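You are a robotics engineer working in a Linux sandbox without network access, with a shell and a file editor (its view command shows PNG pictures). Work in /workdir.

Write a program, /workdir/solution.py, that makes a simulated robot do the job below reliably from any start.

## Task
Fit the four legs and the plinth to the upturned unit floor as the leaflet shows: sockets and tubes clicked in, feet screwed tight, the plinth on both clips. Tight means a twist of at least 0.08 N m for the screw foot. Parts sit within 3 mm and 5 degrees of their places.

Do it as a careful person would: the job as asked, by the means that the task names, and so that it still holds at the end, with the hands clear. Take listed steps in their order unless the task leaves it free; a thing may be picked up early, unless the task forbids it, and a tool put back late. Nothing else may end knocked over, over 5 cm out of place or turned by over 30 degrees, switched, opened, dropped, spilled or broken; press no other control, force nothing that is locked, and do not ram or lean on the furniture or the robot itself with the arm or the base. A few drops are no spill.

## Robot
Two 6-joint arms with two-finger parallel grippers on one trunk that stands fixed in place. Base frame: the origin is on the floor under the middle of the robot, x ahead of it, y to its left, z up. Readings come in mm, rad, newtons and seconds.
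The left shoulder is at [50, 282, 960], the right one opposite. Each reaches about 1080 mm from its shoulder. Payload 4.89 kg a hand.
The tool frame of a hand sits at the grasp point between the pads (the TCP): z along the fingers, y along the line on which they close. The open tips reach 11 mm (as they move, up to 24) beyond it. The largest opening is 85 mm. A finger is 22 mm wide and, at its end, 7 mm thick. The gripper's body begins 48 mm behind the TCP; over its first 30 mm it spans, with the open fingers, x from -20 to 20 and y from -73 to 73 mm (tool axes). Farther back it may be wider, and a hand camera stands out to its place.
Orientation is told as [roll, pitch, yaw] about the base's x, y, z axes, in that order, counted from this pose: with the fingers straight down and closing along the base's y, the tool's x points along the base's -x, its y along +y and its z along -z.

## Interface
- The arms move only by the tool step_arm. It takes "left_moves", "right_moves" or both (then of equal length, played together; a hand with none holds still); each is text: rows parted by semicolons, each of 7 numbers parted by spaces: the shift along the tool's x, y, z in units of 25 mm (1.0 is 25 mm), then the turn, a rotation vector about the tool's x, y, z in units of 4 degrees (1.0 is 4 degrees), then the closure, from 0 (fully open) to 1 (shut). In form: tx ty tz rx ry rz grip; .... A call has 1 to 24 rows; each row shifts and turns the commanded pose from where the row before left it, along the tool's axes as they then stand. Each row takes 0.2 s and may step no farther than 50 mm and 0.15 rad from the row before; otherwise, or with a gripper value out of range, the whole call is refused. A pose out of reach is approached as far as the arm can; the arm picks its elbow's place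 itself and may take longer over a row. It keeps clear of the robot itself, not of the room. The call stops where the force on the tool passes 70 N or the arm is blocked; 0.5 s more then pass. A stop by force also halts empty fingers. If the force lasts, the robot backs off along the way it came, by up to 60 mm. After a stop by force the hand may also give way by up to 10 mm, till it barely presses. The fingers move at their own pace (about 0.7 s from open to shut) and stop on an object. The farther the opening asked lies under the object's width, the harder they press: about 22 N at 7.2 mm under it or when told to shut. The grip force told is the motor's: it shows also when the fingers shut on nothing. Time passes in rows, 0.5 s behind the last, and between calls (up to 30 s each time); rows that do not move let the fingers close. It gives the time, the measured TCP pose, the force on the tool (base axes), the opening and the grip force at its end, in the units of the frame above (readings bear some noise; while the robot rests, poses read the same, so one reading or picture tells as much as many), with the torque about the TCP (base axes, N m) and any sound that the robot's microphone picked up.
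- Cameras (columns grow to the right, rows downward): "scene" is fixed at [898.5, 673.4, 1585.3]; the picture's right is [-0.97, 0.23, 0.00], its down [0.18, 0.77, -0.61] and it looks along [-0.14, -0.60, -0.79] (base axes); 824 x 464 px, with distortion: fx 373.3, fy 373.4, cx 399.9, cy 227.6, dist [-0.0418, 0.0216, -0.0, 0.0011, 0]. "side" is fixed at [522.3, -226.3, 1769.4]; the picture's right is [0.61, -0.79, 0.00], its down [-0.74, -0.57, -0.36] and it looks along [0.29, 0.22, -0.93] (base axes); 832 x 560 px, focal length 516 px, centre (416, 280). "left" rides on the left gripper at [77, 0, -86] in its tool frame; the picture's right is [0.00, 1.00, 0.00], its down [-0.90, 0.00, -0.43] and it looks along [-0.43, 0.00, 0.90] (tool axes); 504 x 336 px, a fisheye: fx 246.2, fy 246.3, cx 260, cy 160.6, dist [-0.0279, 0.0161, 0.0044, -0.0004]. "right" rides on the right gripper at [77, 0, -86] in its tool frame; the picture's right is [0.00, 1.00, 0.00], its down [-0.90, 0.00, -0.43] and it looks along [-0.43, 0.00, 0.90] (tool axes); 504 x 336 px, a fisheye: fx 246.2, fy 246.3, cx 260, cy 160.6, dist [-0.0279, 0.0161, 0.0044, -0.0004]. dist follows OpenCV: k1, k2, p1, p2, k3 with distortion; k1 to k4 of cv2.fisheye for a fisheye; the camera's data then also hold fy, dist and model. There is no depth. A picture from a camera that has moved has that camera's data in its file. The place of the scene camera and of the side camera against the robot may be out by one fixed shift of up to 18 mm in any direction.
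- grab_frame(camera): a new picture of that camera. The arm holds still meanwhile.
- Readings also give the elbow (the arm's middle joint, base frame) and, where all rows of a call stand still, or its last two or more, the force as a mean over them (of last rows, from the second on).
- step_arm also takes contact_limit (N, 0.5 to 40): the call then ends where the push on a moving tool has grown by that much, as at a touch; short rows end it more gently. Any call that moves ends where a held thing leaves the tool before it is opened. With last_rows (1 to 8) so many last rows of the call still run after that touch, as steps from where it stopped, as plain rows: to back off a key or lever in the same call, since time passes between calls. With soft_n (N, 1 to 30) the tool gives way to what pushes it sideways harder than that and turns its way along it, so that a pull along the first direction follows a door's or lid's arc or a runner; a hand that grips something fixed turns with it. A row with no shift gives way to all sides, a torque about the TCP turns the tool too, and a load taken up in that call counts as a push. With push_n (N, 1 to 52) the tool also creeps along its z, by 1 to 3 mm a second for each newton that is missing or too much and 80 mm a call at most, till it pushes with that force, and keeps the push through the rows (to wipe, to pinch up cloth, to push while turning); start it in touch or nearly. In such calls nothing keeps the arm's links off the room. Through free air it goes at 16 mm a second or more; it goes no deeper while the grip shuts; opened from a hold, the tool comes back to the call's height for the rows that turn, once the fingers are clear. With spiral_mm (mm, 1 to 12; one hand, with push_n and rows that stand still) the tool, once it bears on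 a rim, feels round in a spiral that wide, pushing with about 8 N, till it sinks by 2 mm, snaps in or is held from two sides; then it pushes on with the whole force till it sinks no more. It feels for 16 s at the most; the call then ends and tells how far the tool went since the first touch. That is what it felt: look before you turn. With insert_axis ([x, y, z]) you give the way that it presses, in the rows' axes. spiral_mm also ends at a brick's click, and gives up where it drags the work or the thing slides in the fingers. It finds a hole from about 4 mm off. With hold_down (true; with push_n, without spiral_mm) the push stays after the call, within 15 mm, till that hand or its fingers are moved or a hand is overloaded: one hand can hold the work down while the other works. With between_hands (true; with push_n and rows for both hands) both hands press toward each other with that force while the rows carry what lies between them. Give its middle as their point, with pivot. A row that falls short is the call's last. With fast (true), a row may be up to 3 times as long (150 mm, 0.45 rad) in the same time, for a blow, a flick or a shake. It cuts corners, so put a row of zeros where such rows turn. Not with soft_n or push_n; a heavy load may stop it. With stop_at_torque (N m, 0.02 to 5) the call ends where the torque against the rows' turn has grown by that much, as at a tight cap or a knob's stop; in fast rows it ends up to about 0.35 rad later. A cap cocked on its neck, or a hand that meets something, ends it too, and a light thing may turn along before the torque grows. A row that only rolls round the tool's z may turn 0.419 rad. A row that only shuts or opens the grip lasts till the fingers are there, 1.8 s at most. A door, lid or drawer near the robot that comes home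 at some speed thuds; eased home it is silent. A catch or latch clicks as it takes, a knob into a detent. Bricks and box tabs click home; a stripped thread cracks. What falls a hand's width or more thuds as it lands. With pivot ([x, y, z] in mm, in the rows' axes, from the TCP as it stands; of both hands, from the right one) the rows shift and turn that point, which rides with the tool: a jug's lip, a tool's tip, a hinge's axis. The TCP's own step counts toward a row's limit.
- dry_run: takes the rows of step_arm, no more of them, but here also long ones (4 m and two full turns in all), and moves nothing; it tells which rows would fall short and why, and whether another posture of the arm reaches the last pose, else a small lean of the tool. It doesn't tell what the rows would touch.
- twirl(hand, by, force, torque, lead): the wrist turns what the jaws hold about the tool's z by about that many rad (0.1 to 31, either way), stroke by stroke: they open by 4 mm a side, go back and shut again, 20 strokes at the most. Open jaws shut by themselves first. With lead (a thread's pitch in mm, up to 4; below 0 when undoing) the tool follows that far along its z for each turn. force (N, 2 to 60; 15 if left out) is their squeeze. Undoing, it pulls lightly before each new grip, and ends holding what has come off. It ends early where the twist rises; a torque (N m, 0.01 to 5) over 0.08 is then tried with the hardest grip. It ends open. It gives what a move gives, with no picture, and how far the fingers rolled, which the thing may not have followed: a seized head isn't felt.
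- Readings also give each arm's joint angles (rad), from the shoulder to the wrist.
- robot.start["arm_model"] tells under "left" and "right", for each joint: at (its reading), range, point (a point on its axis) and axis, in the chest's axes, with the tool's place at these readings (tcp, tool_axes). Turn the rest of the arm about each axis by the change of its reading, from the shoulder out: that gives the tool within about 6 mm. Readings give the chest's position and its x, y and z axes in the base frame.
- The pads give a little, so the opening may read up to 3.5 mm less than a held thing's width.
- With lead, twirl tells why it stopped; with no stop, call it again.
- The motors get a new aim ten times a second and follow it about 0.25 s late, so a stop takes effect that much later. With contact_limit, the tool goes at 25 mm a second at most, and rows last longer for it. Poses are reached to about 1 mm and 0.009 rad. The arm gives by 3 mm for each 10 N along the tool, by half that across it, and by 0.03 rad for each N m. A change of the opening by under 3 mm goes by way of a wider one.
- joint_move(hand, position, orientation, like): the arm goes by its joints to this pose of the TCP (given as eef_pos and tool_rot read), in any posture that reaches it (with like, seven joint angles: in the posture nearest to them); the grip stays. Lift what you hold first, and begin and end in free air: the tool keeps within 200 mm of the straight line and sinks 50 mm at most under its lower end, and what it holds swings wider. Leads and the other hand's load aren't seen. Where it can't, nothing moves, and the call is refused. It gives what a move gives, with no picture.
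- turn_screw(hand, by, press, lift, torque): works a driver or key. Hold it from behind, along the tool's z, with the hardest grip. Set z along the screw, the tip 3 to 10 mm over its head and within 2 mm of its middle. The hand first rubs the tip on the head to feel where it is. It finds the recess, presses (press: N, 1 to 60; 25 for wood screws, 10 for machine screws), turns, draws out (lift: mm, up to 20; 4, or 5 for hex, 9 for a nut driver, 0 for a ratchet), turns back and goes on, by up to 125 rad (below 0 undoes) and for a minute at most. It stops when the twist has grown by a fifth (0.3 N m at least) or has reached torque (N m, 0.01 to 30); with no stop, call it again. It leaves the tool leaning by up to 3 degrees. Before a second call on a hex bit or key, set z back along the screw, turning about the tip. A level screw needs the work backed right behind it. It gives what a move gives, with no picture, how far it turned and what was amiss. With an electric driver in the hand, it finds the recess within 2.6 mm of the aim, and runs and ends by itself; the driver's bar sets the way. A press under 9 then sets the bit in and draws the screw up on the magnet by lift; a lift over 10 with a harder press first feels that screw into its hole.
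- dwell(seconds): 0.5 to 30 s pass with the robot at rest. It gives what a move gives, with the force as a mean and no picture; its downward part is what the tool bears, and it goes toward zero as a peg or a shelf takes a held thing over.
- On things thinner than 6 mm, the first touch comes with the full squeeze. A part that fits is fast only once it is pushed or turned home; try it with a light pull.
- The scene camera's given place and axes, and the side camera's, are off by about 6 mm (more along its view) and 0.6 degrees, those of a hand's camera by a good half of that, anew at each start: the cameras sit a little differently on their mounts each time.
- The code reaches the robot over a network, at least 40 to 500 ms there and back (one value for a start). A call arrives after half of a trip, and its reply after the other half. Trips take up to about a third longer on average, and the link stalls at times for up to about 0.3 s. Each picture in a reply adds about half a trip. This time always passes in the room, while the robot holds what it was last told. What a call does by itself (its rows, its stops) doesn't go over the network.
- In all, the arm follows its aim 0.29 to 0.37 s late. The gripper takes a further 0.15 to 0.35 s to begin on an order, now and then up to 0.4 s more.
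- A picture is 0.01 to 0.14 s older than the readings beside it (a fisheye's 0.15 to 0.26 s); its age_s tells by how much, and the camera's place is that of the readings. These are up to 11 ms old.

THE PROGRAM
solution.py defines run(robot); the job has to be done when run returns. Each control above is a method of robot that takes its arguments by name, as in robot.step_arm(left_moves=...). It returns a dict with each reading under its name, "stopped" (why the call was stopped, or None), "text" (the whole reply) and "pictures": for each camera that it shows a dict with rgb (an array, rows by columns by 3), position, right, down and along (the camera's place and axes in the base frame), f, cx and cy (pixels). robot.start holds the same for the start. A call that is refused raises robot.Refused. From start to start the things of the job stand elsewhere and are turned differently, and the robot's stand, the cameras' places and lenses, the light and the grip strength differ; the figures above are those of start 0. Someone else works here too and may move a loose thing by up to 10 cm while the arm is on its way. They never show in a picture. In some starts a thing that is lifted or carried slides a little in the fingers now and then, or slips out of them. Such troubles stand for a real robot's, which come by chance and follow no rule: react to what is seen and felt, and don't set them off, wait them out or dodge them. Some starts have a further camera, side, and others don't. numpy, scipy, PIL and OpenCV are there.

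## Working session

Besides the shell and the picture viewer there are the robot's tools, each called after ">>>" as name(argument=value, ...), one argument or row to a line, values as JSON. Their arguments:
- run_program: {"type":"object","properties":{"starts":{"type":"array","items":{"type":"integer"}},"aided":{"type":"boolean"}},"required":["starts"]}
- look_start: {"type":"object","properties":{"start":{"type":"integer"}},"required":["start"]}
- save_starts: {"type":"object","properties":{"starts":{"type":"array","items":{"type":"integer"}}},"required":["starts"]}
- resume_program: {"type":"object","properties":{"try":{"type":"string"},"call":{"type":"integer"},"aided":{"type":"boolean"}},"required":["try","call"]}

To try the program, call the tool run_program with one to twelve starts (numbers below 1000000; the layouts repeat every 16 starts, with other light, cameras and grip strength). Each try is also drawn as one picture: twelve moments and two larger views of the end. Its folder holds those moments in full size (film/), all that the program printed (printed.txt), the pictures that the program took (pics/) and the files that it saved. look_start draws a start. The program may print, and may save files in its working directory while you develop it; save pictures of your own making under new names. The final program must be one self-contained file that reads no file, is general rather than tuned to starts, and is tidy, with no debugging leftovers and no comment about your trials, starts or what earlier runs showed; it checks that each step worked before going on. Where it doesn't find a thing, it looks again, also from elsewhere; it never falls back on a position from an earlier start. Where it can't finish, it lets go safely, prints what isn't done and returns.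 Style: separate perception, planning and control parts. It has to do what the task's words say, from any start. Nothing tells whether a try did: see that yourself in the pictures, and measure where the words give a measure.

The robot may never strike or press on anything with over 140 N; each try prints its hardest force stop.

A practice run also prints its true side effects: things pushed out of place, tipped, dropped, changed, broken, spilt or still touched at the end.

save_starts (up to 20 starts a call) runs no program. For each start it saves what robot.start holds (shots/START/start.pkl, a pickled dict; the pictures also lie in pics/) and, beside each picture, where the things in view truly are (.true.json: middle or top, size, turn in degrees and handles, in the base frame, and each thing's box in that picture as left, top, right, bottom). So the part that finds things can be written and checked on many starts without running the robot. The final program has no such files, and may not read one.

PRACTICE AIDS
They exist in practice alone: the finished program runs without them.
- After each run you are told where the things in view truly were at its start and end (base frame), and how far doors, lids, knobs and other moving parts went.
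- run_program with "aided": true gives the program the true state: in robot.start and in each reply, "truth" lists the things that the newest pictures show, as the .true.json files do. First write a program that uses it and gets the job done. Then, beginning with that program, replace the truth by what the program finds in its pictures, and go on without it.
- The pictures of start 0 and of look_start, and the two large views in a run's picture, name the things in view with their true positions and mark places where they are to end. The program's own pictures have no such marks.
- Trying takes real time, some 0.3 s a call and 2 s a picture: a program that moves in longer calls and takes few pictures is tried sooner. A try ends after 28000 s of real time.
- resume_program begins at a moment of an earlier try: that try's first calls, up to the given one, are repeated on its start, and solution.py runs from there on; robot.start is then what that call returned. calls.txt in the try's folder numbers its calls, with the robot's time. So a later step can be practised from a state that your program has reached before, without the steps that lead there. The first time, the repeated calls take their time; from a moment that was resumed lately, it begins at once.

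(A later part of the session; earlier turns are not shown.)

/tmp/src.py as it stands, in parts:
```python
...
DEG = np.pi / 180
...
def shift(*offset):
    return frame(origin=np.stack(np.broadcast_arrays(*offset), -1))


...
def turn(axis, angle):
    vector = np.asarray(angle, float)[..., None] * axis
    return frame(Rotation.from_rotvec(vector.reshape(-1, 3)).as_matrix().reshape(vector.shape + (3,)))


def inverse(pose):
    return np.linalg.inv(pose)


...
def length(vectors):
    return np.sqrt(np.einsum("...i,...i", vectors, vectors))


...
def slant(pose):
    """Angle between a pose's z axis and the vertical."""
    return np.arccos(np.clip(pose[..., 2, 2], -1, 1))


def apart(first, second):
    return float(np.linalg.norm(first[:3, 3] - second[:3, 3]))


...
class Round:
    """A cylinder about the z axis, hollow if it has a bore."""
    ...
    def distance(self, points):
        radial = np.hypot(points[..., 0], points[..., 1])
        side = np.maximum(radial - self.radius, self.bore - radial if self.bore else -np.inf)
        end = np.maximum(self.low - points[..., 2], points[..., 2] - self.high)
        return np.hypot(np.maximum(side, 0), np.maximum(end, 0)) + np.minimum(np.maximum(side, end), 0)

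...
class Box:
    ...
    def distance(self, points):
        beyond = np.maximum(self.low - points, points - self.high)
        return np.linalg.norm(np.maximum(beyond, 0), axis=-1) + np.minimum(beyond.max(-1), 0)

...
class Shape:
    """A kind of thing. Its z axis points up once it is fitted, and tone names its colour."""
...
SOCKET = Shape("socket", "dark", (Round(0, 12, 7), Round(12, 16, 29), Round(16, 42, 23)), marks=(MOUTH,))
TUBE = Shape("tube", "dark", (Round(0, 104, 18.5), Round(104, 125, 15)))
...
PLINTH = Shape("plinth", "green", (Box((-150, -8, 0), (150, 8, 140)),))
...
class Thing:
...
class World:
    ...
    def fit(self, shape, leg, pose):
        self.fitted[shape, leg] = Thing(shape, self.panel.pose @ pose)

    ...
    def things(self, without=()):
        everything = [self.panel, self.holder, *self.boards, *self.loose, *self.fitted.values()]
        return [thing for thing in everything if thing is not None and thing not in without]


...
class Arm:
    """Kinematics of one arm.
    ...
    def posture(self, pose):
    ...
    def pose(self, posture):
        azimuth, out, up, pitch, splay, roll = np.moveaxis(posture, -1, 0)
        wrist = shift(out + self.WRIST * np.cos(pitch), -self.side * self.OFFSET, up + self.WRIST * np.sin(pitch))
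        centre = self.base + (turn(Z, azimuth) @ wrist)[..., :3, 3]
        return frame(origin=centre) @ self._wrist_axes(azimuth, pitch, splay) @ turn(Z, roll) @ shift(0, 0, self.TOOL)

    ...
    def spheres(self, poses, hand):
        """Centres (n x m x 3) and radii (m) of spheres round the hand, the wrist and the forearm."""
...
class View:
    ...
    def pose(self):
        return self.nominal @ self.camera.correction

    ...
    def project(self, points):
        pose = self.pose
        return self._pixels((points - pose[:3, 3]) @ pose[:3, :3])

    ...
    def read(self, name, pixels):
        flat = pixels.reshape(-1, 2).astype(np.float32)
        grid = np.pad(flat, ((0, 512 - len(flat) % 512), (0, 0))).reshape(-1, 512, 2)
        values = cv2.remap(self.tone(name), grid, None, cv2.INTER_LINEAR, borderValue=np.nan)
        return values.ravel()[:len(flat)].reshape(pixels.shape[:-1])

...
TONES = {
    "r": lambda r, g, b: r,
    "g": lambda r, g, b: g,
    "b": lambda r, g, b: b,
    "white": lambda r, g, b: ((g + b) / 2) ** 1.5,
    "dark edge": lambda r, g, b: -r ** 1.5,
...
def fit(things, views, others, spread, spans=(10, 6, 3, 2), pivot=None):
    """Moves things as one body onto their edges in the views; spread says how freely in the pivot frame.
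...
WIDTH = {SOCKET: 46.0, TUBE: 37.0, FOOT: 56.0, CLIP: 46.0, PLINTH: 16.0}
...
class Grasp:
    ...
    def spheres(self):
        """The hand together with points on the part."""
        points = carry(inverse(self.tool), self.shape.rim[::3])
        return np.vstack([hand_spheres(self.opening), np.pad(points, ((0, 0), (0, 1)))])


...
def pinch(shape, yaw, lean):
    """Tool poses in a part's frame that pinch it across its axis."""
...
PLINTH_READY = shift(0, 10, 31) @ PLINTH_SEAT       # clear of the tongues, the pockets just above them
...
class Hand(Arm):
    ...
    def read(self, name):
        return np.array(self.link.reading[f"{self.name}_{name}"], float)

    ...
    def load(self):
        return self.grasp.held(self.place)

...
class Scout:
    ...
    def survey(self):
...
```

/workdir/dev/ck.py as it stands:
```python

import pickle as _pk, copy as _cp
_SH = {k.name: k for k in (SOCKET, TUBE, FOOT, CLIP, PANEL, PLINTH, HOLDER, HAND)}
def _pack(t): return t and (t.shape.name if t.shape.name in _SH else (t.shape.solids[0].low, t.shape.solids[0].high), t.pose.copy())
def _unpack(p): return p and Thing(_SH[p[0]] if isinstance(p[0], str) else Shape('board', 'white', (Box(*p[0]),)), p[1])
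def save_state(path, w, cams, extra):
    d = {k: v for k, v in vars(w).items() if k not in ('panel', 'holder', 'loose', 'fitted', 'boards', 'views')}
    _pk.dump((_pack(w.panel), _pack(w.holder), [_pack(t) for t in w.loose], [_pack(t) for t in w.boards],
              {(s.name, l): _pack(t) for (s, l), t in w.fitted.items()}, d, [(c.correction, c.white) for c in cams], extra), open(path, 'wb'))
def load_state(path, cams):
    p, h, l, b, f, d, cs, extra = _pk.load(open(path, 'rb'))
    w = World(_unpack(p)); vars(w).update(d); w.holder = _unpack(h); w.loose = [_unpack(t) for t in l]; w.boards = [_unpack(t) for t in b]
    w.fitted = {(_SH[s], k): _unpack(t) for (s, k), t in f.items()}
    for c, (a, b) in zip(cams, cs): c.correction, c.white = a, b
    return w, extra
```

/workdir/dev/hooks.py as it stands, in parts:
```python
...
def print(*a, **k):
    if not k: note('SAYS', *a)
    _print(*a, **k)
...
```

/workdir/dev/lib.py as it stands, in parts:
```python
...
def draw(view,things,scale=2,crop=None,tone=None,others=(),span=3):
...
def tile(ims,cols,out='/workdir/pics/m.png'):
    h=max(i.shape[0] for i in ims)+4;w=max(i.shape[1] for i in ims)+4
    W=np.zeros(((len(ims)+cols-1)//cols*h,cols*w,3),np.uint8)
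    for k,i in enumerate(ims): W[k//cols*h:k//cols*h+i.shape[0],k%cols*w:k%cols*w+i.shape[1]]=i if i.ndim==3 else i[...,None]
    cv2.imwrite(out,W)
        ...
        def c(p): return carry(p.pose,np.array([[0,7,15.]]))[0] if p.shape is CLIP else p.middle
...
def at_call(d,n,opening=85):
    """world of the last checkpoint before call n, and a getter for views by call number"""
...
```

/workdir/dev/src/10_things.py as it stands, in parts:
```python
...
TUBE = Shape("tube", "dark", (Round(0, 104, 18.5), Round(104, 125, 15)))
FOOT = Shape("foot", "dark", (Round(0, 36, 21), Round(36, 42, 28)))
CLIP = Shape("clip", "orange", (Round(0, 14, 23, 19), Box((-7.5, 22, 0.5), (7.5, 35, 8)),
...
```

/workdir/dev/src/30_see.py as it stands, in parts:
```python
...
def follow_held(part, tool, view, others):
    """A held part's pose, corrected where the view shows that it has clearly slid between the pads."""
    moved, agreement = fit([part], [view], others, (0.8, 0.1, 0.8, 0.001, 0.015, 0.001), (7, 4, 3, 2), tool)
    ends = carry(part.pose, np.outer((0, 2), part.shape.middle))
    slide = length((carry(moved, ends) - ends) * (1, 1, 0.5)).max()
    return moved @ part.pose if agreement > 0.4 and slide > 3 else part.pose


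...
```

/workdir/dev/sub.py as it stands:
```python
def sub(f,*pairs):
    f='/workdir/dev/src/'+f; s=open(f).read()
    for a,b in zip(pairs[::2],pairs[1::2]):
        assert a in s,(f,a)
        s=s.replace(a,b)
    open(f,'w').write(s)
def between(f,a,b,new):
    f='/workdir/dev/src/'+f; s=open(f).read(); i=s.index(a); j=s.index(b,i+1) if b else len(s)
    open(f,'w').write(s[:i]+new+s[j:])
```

```bash
cd /workdir; cat > dev/q2.py <<'E'
exec(open('/workdir/dev/lib.py').read())
w,get=at_call('033_start400',760)
ks=[k for k in get.calls if 750<k<800]; print(ks)
P=Thing(PLINTH,w.panel.pose@PLINTH_READY)
ims=[draw(get(k),[P] if k>760 else [],scale=1) for k in ks[:6]]
tile(ims,3)
E
python dev/q2.py; sed -n 752,796p runs/033_start400/calls.txt | tr '\n' ';'; ls runs/033_start400/film; for d in runs/029_* runs/033_*; do grep -h "  held" $d/log.txt | python -c "
import sys,re
for l in sys.stdin:
    m=re.findall(r'\[([-\d. ]+)\] T(\d+)/(\d+)',l)
    if len(m)==2:
        a,b=[[float(x) for x in k[0].split()] for k in m]
        if a!=b or max(map(abs,a))>2.5 or abs(int(m[0][1])-int(m[0][2]))>3: print('$d'[9:],re.sub(' +',' ',l.strip())[:130])
"; done
```

```text
[751, 756, 765, 767, 769, 774, 776, 778, 783, 785, 787, 799]
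752 1460.8 s step_arm;753 1463.4 s step_arm;754 1464.5 s step_arm;755 1465.7 s step_arm;756 1465.8 s grab_frame;757 1467.5 s step_arm;758 1470.1 s step_arm;759 1473.7 s step_arm;760 1474.8 s step_arm;761 1487.2 s step_arm;762 1488.3 s step_arm;763 1489.5 s step_arm;764 1494.9 s step_arm;765 1495.0 s grab_frame;766 1500.3 s step_arm;767 1500.5 s grab_frame;768 1504.3 s step_arm;769 1504.5 s grab_frame;770 1506.0 s step_arm;771 1507.2 s step_arm;772 1512.8 s step_arm;773 1514.9 s step_arm;774 1515.1 s grab_frame;775 1520.3 s step_arm;776 1520.5 s grab_frame;777 1524.3 s step_arm;778 1524.5 s grab_frame;779 1526.0 s step_arm;780 1527.2 s step_arm;781 1532.8 s step_arm;782 1534.9 s step_arm;783 1535.1 s grab_frame;784 1540.4 s step_arm;785 1540.5 s grab_frame;786 1544.3 s step_arm;787 1544.5 s grab_frame;788 1546.0 s step_arm;789 1553.1 s step_arm;790 1560.1 s step_arm;791 1564.8 s step_arm;792 1568.4 s step_arm;793 1569.5 s step_arm;794 1571.3 s step_arm;795 1572.7 s step_arm;796 1574.0 s step_arm;00_0s.png
01_51s.png
02_110s.png
03_181s.png
04_298s.png
05_460s.png
06_644s.png
07_882s.png
08_1091s.png
09_1345s.png
10_1574s.png
11_1766s.png
start113 [104 t177] held socket [638. 95. 782.] err[-0.7 0.4 2.8] T0/2 -> [-0.7 0.4 2.8] T0/2
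start113 [221 t360] held tube [638. -95. 854.] err[ 1. -0.1 0.1] T0/1 -> [ 2.3 -1. 0.1] T1/1
start150 [119 t247] held socket [739. -95. 783.] err[-2.2 -0.5 -0.7] T0/7 -> [-2.2 -0.5 -0.7] T0/7
start150 [173 t374] held tube [874. 88. 854.] err[ 3.1 -0.4 -2.6] T0/1 -> [ 3.1 -0.4 -2.6] T0/1
start150 [438 t954] held foot [ 858. -102. 912.] err[0.9 0.3 3.2] T0/0 -> [0.9 0.3 3.2] T0/0
start150 [572 t1269] held foot [731. 99. 912.] err[ 0.6 -0.8 -2.6] T0/0 -> [ 0.6 -0.8 -2.6] T0/0
start186 [117 t217] held socket [738. -45. 782.] err[ 1.7 -0.7 -0.7] T0/4 -> [ 1.7 -0.7 -0.7] T0/4
start194 [76 t140] held socket [894. -71. 782.] err[ 4.9 -1.6 -0.2] T0/2 -> [ 0.3 -0.2 -0. ] T2/2
start194 [97 t175] held socket [750. 118. 782.] err[ 2. 1.6 -0.1] T0/10 -> [ 2. 1.6 -0.1] T0/10
start194 [192 t360] held tube [859. -93. 853.] err[-0.9 0. -2.5] T0/0 -> [ 0.8 -1. -1.9] T1/0
start194 [235 t429] held tube [716. -77. 854.] err[ 0.6 0.3 -3.1] T0/1 -> [ 2.2 -0.6 -3.5] T1/1
start194 [278 t503] held clip [855. -88. 906.] err[-1.2 -0.1 0.2] T0/4 dyaw-0.1 -> [-1.2 -0.1 0.2] T0/4 dyaw-0.1
start194 [425 t791] held foot [859. -94. 912.] err[ 0.5 -0. -2.8] T0/1 -> [ 0.5 -0. -2.8] T0/1
start216 [365 t674] held foot [ 867. -125. 912.] err[-0.2 -0.4 -3. ] T0/0 -> [-0.2 -0.4 -3. ] T0/0
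start216 [708 t1337] held foot [724. 66. 912.] err[-0.7 -1.1 -2.8] T0/0 -> [-0.7 -1.1 -2.8] T0/0
start253 [278 t469] held clip [836. 186. 906.] err[-0.1 1.3 1.7] T0/4 dyaw7.0 -> [-0.1 1.3 1.7] T0/4 dyaw7.0
start270 [272 t496] held tube [817. 93. 855.] err[ 0.3 0. -0.4] T0/1 -> [ 3. -1. -0.3] T2/1
start270 [293 t540] held tube [634. -58. 855.] err[-0.1 0.6 -0. ] T0/0 -> [ 1.7 -1.1 0.2] T2/0
start270 [359 t643] held clip [639. -54. 907.] err[1. 0.3 2.6] T0/2 dyaw0.3 -> [1. 0.3 2.6] T0/2 dyaw0.3
start96 [104 t224] held socket [894. -19. 782.] err[-0.2 0.2 2.8] T0/1 -> [-0.2 0.2 2.8] T0/1
start96 [126 t260] held socket [776. 189. 783.] err[ 1.4 -2.1 3.1] T0/1 -> [-0.4 -0. 3.9] T1/1
start96 [170 t356] held socket [751. 0. 783.] err[ 0.2 -1.6 -1.3] T0/9 -> [ 0.2 -1.6 -1.3] T0/9
start307 [150 t270] held tube [ 788. -121. 854.] err[-0.9 0.1 -1.4] T0/1 -> [ 0.7 -1.1 -1.3] T2/1
start325 [511 t928] held foot [688. -96. 913.] err[ 0.2 0.2 -3. ] T0/1 -> [ 0.2 0.2 -3. ] T0/1
start347 [276 t472] held clip [858. 80. 907.] err[ 0.2 0.6 -0.5] T0/4 dyaw-0.5 -> [ 0.2 0.6 -0.5] T0/4 dyaw-0.5
start367 [203 t334] held tube [688. -96. 853.] err[ 1. -0.5 -0.9] T0/1 -> [ 2.7 -1.6 -0.5] T1/1
start367 [233 t412] held tube [688. -95. 854.] err[ 2.9 -1.8 0.1] T0/3 -> [ 2.9 -1.8 0.1] T0/3
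start367 [263 t491] held tube [688. -95. 853.] err[ 3.8 -2.8 0.2] T0/5 -> [ 3.8 -2.8 0.2] T0/5
start367 [294 t571] held tube [900. 280. 828.] err[4.8 0.5 1. ] T2/3 -> [ 1.6 0.7 -0.1] T1/3
start367 [564 t1126] held foot [688. 95. 912.] err[ 0.7 0.1 -2.8] T0/1 -> [ 0.7 0.1 -2.8] T0/1
start382 [224 t435] held tube [ 880. -179. 828.] err[-0.7 -0.2 -1.4] T0/0 -> [ 1.5 -1.3 -0.5] T2/0
start382 [598 t1181] held foot [823. -51. 911.] err[-0.8 0.1 3.4] T1/1 -> [-0.8 0.1 3.4] T1/1
start393 [220 t448] held tube [ 544. -136. 854.] err[-0.5 -0.2 0.5] T0/1 -> [2.2 0.8 0.6] T2/1
start393 [244 t492] held clip [740. -11. 907.] err[-0.2 -0.1 2.7] T0/2 dyaw-0.7 -> [-0.2 -0.1 2.7] T0/2 dyaw-0.7
start400 [202 t386] held tube [909. 146. 853.] err[-1.5 1. -1.6] T0/2 -> [ 0.2 -0. -1.5] T2/2
start417 [55 t116] held socket [782. 95. 782.] err[ 0.2 -0.3 0.3] T0/1 -> [-0.9 2. 4.6] T1/1
start417 [80 t161] held socket [783. -95. 782.] err[ 0.6 -0.4 0.6] T0/1 -> [-1.7 1.6 3.8] T1/1
start417 [132 t269] held socket [638. 94. 782.] err[-0.3 -0.7 0.9] T0/1 -> [1.2 1.4 2.5] T2/1
start476 [265 t630] held tube [862. -97. 853.] err[-0.9 0.7 5.8] T0/0 -> [ 0.9 -0.5 6.4] T2/0
```

View /workdir/pics/m.png

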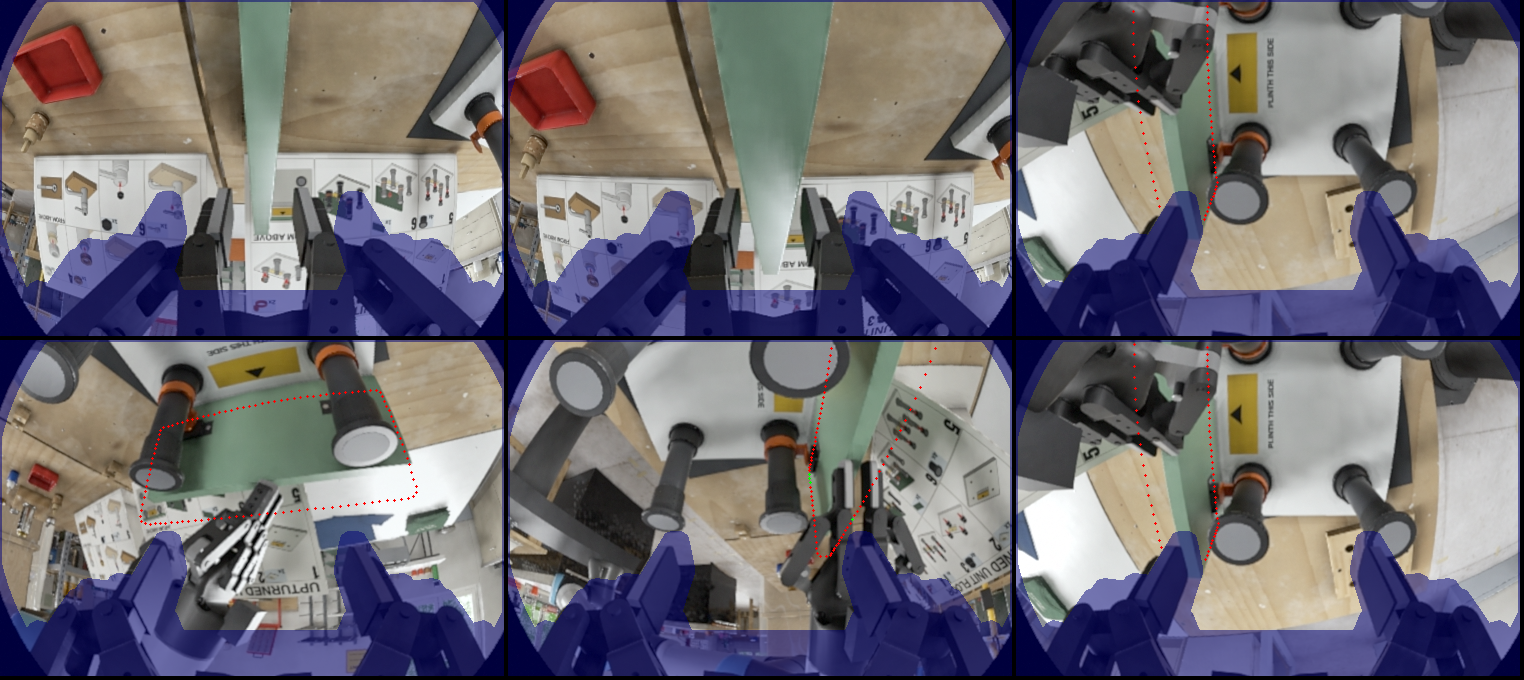

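```bash
cd /workdir; cat > dev/q3.py <<'E'
exec(open('/workdir/dev/lib.py').read())
# all in-hand views: (run, call, shape, guess pose, true middle)
def cases():
  for d in sorted(glob.glob('runs/029_*')+glob.glob('runs/033_*')):
    d=d[5:]; L=open(f'runs/{d}/log.txt').read().splitlines(); pick=None
    for l in L:
        if 'PICK' in l: pick=l
        if '  held' in l: yield d,int(l[1:].split()[0]),l,pick
if __name__=='__main__':
  ims=[]
  for d,n in (('033_start367',203),('029_start270',272),('029_start270',293),('033_start393',220),('033_start417',55),('033_start417',80),('029_start194',76),('029_start194',97)):
    l=[c for c in cases() if c[:2]==(d,n)][0]; k=SOCKET if 'socket' in l[2] else TUBE
    w,get=at_call(d,n,WIDTH[k]); v=get(n); lean=float(l[3].split('lean')[1].split()[0])*DEG
    P=Thing(k,v.tool@inverse(pinch(k,0.,lean)))
    if slant(P.pose)>5*DEG: P=Thing(k,v.tool@inverse(pinch(k,0.,-lean)))
    print(d,n,lean/DEG,slant(P.pose)/DEG,P.middle)
    ims.append(draw(v,[P],scale=2.4,crop=(180,80,340,290),others=w.things()))
  tile(ims,4)
E
python dev/q3.py
```

```text
033_start367 203 32.0 0.0 [688.3 -95.4 853.1]
029_start270 272 8.0 0.0 [817.8  92.6 855.1]
029_start270 293 24.0 0.0 [633.8 -58.9 855.1]
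033_start393 220 0.0 0.0 [ 545.3 -135.4  854.5]
033_start417 55 0.0 0.0 [782.4  94.8 782.3]
033_start417 80 8.0 0.0 [782.8 -95.2 781.7]
029_start194 76 24.0 0.0 [893.9 -70.8 781.7]
029_start194 97 8.0 0.0 [750.1 117.2 781.8]
```

View /workdir/pics/m.png

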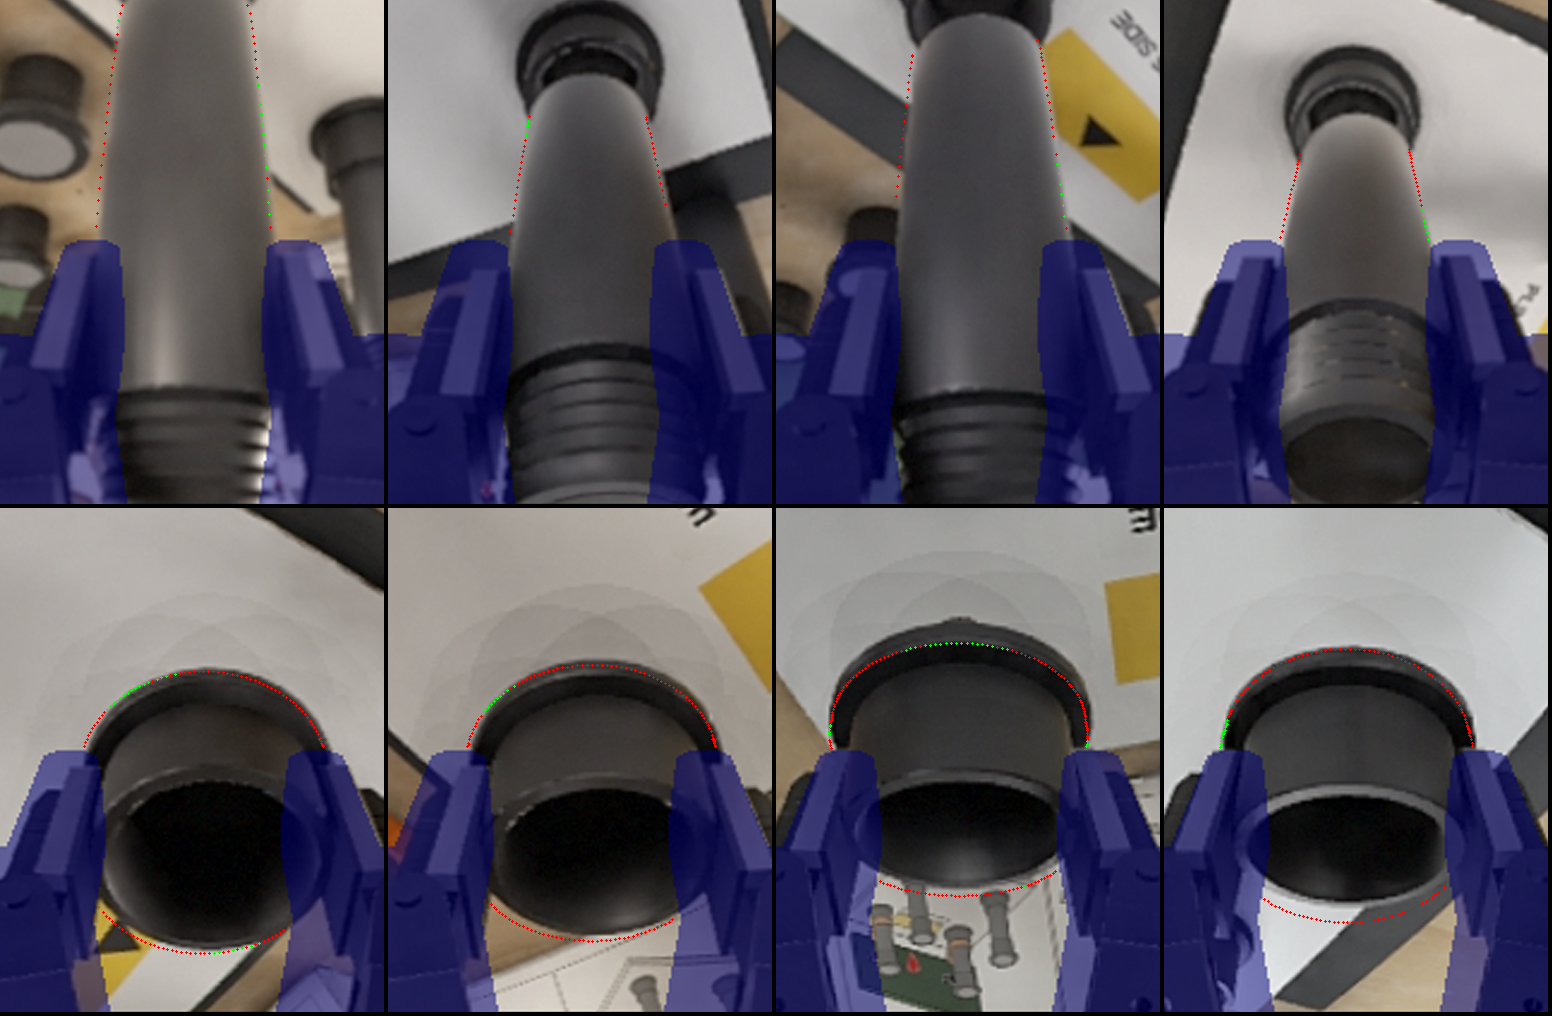

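```bash
cd /workdir; cat > dev/q4.py <<'E'
__name__='x'
exec(open('/workdir/dev/q3.py').read())
TONES['pale']=TONES['pale edge']=lambda r,g,b: np.minimum(r,.6)
END=Shape('end','pale',(Round(0,.1,18.5),))
ims=[]; out=[]
for d,n,l,pick in cases():
    if 'held tube' not in l: continue
    w,get=at_call(d,n,37); v=get(n); lean=float(pick.split('lean')[1].split()[0])*DEG
    P=Thing(TUBE,v.tool@inverse(pinch(TUBE,0.,lean)))
    if slant(P.pose)>5*DEG: P=Thing(TUBE,v.tool@inverse(pinch(TUBE,0.,-lean)))
    if w.panel.distance(P.pose[None,:3,3]-60*Z)[0]>5: continue
    res=[]
    for off in (0,5,-5):
        Q=Thing(TUBE,v.tool@turn(Y,off/90)@inverse(v.tool)@P.pose)
        m,a=fit([Thing(END,Q.pose)],[v],[Q],(0.8,0.3,0,0,0.05,0),(9,6,4,2),v.tool)
        e=(inverse(v.tool)[:3,:3]@((m@Q.pose)[:3,3]-P.pose[:3,3]))
        res.append((np.sign(e[0])*length(e*(1,0,1)),a))
        if off==0: M=m
    s=' '.join(f'{e:5.1f}/{a:.2f}' for e,a in res)
    out.append(res[0][0])
    if abs(res[0][0])>1.8 or res[0][1]<.5 or max(abs(res[0][0]-r[0]) for r in res)>1:
        print(d[4:],n,round(lean/DEG),s,re.sub(' +',' ',l.split('err')[1].split('->')[0]))
        u=v.project(P.pose[None,:3,3])[0]
        im=draw(v,[Thing(END,M@P.pose)],scale=2,crop=(u[0]-45,u[1]-55,u[0]+45,u[1]+25),others=[Thing(TUBE,M@P.pose)]).copy(); cv2.putText(im,f'{d[9:]} {n}',(2,12),0,.45,(0,255,255)); ims.append(im)
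print(len(out),np.round(np.percentile(out,(5,25,50,75,95)),1))
tile(ims[:32],8)
E
python dev/q4.py
```

```text
start113 175 8   2.4/0.81   2.6/0.83   2.4/0.78 [ 1.4 -0.8 -2.2] T0/2 
start113 198 8   1.9/0.75   2.0/0.76   1.9/0.71 [ 0.2 -0.2 -0.5] T0/1 
start132 291 24  -0.9/0.61   0.1/0.31  -1.0/0.59 [0.8 0.1 0. ] T0/0 
start150 173 8   2.2/0.74   2.4/0.69   2.1/0.70 [ 3.1 -0.4 -2.6] T0/1 
start150 218 0   3.6/0.86   3.7/0.91   3.6/0.82 [-0.1 -1.5 -1.4] T0/2 
start150 241 16   1.9/0.74   2.0/0.69   1.8/0.70 [ 1.3 -0.7 -0.6] T0/1 
start194 171 8  -2.4/0.79  -0.6/0.60  -2.4/0.75 [-1. 0.5 -1.3] T0/0 
start194 192 24  -2.6/0.22  -4.8/0.00  -4.6/0.56 [-0.9 0. -2.5] T0/0 
start194 213 40  -2.3/0.60   0.4/0.13  -2.5/0.57 [ 0.6 -0.6 -1.6] T0/0 
start194 235 48  -4.1/0.21  18.1/0.17  -4.3/0.44 [ 0.6 0.3 -3.1] T0/1 
start216 175 8  -0.2/0.73   1.8/0.50  -0.2/0.71 [ 0.1 -0.1 -1.6] T0/0 
start216 222 0   2.3/0.79   2.5/0.85   2.3/0.76 [ 1.2 -1.3 -1.4] T0/2 
start216 245 48  -0.9/0.47  -0.6/0.00  -1.1/0.45 [ 0.7 -0.3 -0.8] T0/0 
start236 201 24   0.2/0.61   2.2/0.18   0.1/0.59 [ 0.7 -0.8 -1.5] T0/1 
start236 223 24   1.3/0.59   2.9/0.32   1.3/0.59 [ 0.9 -0.6 -0.8] T0/1 
start236 247 40   1.9/0.53   2.1/0.54   1.8/0.50 [1.9 0.3 0.5] T0/1 
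start253 228 0  -0.5/0.80   0.8/0.71  -0.6/0.78 [ 0.5 0.1 -1.9] T0/1 
start270 293 24  -3.0/0.62  -3.1/0.00  -3.1/0.58 [-0.1 0.6 -0. ] T0/0 
start270 314 32  -1.0/0.57  -2.8/0.00  -1.1/0.54 [ 0.4 -0.6 0.4] T0/1 
start89 164 0  -2.6/0.88  -1.3/0.88  -2.7/0.83 [-0.4 0.1 -1. ] T0/1 
start96 224 8  -3.0/0.69  -2.3/0.52  -3.2/0.71 [-0.6 1. -0.2] T0/1 
start186 201 8   0.7/0.76   1.9/0.39   0.7/0.72 [0.7 0.2 0.1] T0/1 
start186 222 24  -0.5/0.62   1.7/0.19  -0.6/0.61 [ 0.1 0.7 -1.6] T0/1 
start307 150 16  -2.2/0.69  -0.4/0.40  -2.2/0.67 [-0.9 0.1 -1.4] T0/1 
start307 192 8  -1.2/0.74   0.7/0.50  -1.2/0.70 [-0.2 0.9 -0.1] T0/0 
start307 215 16  -0.1/0.67   1.1/0.53  -0.1/0.65 [-0.1 -0.2 -0. ] T0/0 
start347 168 24  -0.8/0.54   2.6/0.25  -0.9/0.51 [ 0.4 -1. -1.5] T0/2 
start367 233 32   1.9/0.67   2.0/0.68   1.8/0.65 [ 2.9 -1.8 0.1] T0/3 
start367 263 32   5.6/0.72   5.7/0.76   5.5/0.68 [ 3.8 -2.8 0.2] T0/5 
start382 354 16  -2.9/0.66  -2.4/0.36  -2.9/0.64 [-0.3 0.5 -1.2] T0/1 
start382 379 24   2.9/0.66   3.0/0.69   2.8/0.66 [ 1.3 -0.9 2.5] T0/1 
start382 505 -48  -0.9/0.67   5.3/0.00  -0.7/0.00 [0.5 0.3 0.4] T0/0 
start393 220 0  -1.6/0.77  -0.5/0.73  -1.5/0.71 [-0.5 -0.2 0.5] T0/1 
start400 202 8  -5.0/0.44  10.9/0.38  -5.4/0.66 [-1.5 1. -1.6] T0/2 
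start417 181 0  -0.2/0.85   1.1/0.88  -0.2/0.81 [-0.1 0.1 -0.4] T0/0 
start417 206 8   0.2/0.80   1.7/0.62   0.2/0.76 [ 0.3 0.2 -0.2] T0/1 
start417 254 8   0.6/0.74   1.7/0.75   0.6/0.70 [ 1. -0.4 -0.6] T0/1 
start434 230 48  -2.0/0.46  -1.9/0.00  -2.2/0.44 [0.8 0. 0.1] T0/1 
start455 166 16  -0.2/0.73   1.2/0.47  -0.2/0.69 [ 0.5 0.3 -0.1] T0/1 
start476 286 24  -1.2/0.66  -0.1/0.36  -1.3/0.62 [ 0.4 0.1 -1.8] T0/1 
start476 310 48  -1.7/0.47  -1.8/0.00  -1.9/0.47 [ 0.4 0.1 -0.5] T0/1 
99 [-2.7 -1.   0.1  0.9  2.2]
```

View /workdir/pics/m.png

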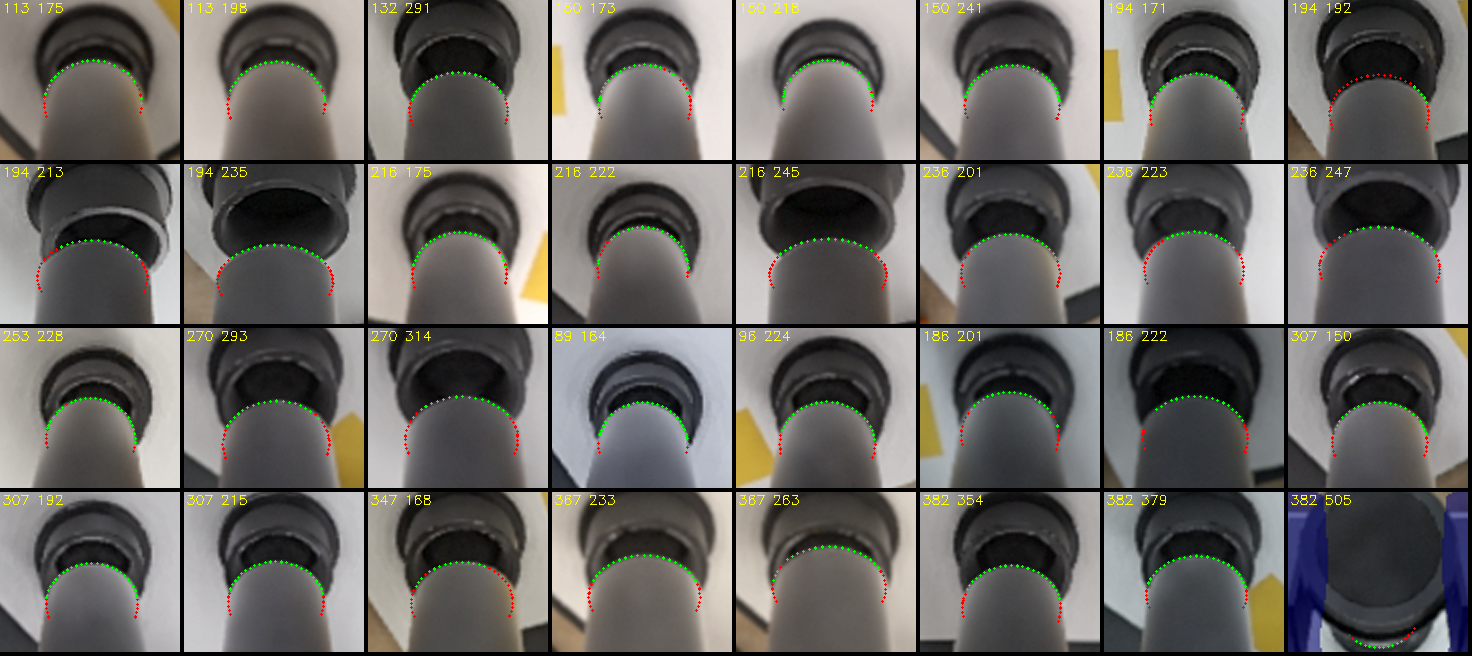

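```bash
cd /workdir; cat > /tmp/e.py <<'E'
exec(open('/workdir/dev/sub.py').read())
sub('10_things.py','''FOOT = Shape("foot"''','''TUBE_END = Shape("tube end", "white", (Round(0, 0.1, 18.5),))       # lit by the panel, it is pale against a socket
FOOT = Shape("foot"''')
sub('30_see.py','''    moved, agreement = fit([part], [view], others, (0.8, 0.1, 0.8, 0.001, 0.015, 0.001), (7, 4, 3, 2), tool)
''','''    seen, others = (Thing(TUBE_END, part.pose), [part]) if part.shape is TUBE else (part, others)
    moved, agreement = fit([seen], [view], others, (0.8, 0.1, 0.8, 0.001, 0.015, 0.001), (9, 6, 4, 3, 2), tool)
''')
E
python /tmp/e.py; cat > dev/q4.py <<'E'
__name__='x'
exec(open('/workdir/dev/q3.py').read())
N=0
for d,n,l,pick in cases():
    k=[k for k in (SOCKET,TUBE,FOOT) if 'held '+k.name in l]
    if not k: continue
    k=k[0]; w,get=at_call(d,n,WIDTH[k]); v=get(n); lean=float(pick.split('lean')[1].split()[0])*DEG
    P=min((Thing(k,v.tool@inverse(pinch(k,0.,s*lean))) for s in (1,-1)),key=lambda p:slant(p.pose)); N+=1
    o=follow_held(P,v.tool,v,w.things())
    if apart(o,P.pose)>0: print(d[4:],n,k.name,round(lean/DEG),'mid',Thing(k,o).middle-P.middle,'end',(o-P.pose)[:3,3],re.sub(' +',' ',l.split('err')[1].split('->')[0]))
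print(N)
E
python dev/q4.py; cat > dev/q5.py <<'E'
exec(open('/workdir/dev/lib.py').read())
w,get=at_call('033_start382',116,62)
st=pickle.load(open('/workdir/runs/010_start14/survey.pkl','rb'))[2]
A=Arm('left',st); print(A.base)
for n in (116,147):
  v=get(n); pose=shift(0,0,-36)@v.tool
  for dz in (36,10,0):
    p=shift(0,0,dz)@pose
    c,r=A.spheres(p[None],np.zeros((0,4)))
    print(n,dz,p[:3,3],A.posture(p)*(57.3,1,1,57.3,57.3,57.3))
    for t in w.things():
        g=t.distance(c[0])-r
        if g.min()<30: print('   ',t.shape.name,t.middle,g.argmin(),g.min().round(1),c[0][g.argmin()])
E
python dev/q5.py; sed -n 117,123p runs/033_start382/calls.txt | tr '\n' ';'
```

```text
start113 128 socket 16 mid [-0.9  1.7  0.9] end [-1.4  2.7  1. ] [ 0.3 -0. 0.7] T0/1 
start150 218 tube 0 mid [ 0.4  1.5 -0.2] end [ 0.7  3.  -0.2] [-0.1 -1.5 -1.4] T0/2 
start194 76 socket 24 mid [-4.7  1.6  0.6] end [-4.2  1.4  0.6] [ 4.9 -1.6 -0.2] T0/2 
start194 192 tube 24 mid [ 1.8 -1.   0.7] end [ 3.6 -1.9  0.7] [-0.9 0. -2.5] T0/0 
start236 76 socket 24 mid [-2.2  1.2 -0.4] end [-1.8  1.  -0.4] [ 2. -1.3 0.5] T0/1 
start253 75 socket 8 mid [-2.1  0.9  3.5] end [-1.6  0.7  3.5] [ 0.9 -0.8 0.4] T0/2 
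start96 126 socket 0 mid [-2.2  2.6  0.9] end [-2.5  2.8  0.9] [ 1.4 -2.1 3.1] T0/1 
start96 170 socket -16 mid [0.3 1.1 4.4] end [0.4 2.2 4.4] [ 0.2 -1.6 -1.3] T0/9 
start96 224 tube 8 mid [ 1.2 -1.   0.4] end [ 2.3 -2.   0.4] [-0.6 1. -0.2] T0/1 
start367 263 tube 32 mid [-1.8  1.6 -1.1] end [-3.4  2.9 -1. ] [ 3.8 -2.8 0.2] T0/5 
start400 202 tube 8 mid [ 2.1 -1.2  0.4] end [ 4.1 -2.4  0.5] [-1.5 1. -1.6] T0/2 
start417 55 socket 0 mid [-1.1  2.1  4.1] end [-1.2  2.5  4.1] [ 0.2 -0.3 0.3] T0/1 
start417 80 socket 8 mid [-2.2  1.8  3. ] end [-2.4  2.   3. ] [ 0.6 -0.4 0.6] T0/1 
295
[ 59.8 420.1 960.1]
116 36 [1080.8  182.   797.1] [ -4.1 807.1 -38.6  38.8  -7.4   8.1]
116 10 [1080.8  182.   771.1] [ -4.1 807.1 -64.6  38.8  -7.4   8.1]
    tube [816.  395.5 781.1] 1 15.7 [826.7 365.5 904. ]
    tube [809.3 302.9 782. ] 10 17.3 [861.6 317.9 895.5]
116 0 [1080.8  182.   761.1] [ -4.1 807.1 -74.6  38.8  -7.4   8.1]
    tube [816.  395.5 781.1] 1 6.2 [826.7 365.5 894.2]
    tube [809.3 302.9 782. ] 10 9.7 [861.6 317.9 885.5]
147 36 [1080.7  182.4  797.6] [ -4.2 807.1 -37.6  38.7  -6.9   7.4]
147 10 [1080.7  182.4  771.6] [ -4.2 807.1 -63.6  38.7  -6.9   7.4]
    tube [816.  395.5 781.1] 1 16.8 [826.6 364.4 905. ]
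    tube [809.3 302.9 782. ] 10 17.8 [861.5 316.8 896.5]
147 0 [1080.7  182.4  761.6] [ -4.2 807.1 -73.6  38.7  -6.9   7.4]
    tube [816.  395.5 781.1] 1 7.4 [826.6 364.4 895.1]
    tube [809.3 302.9 782. ] 10 10.1 [861.5 316.8 886.5]
117 204.6 s step_arm;118 205.8 s step_arm;119 208.0 s step_arm;120 209.2 s step_arm;121 210.4 s step_arm;122 212.1 s step_arm;123 213.5 s step_arm;
```

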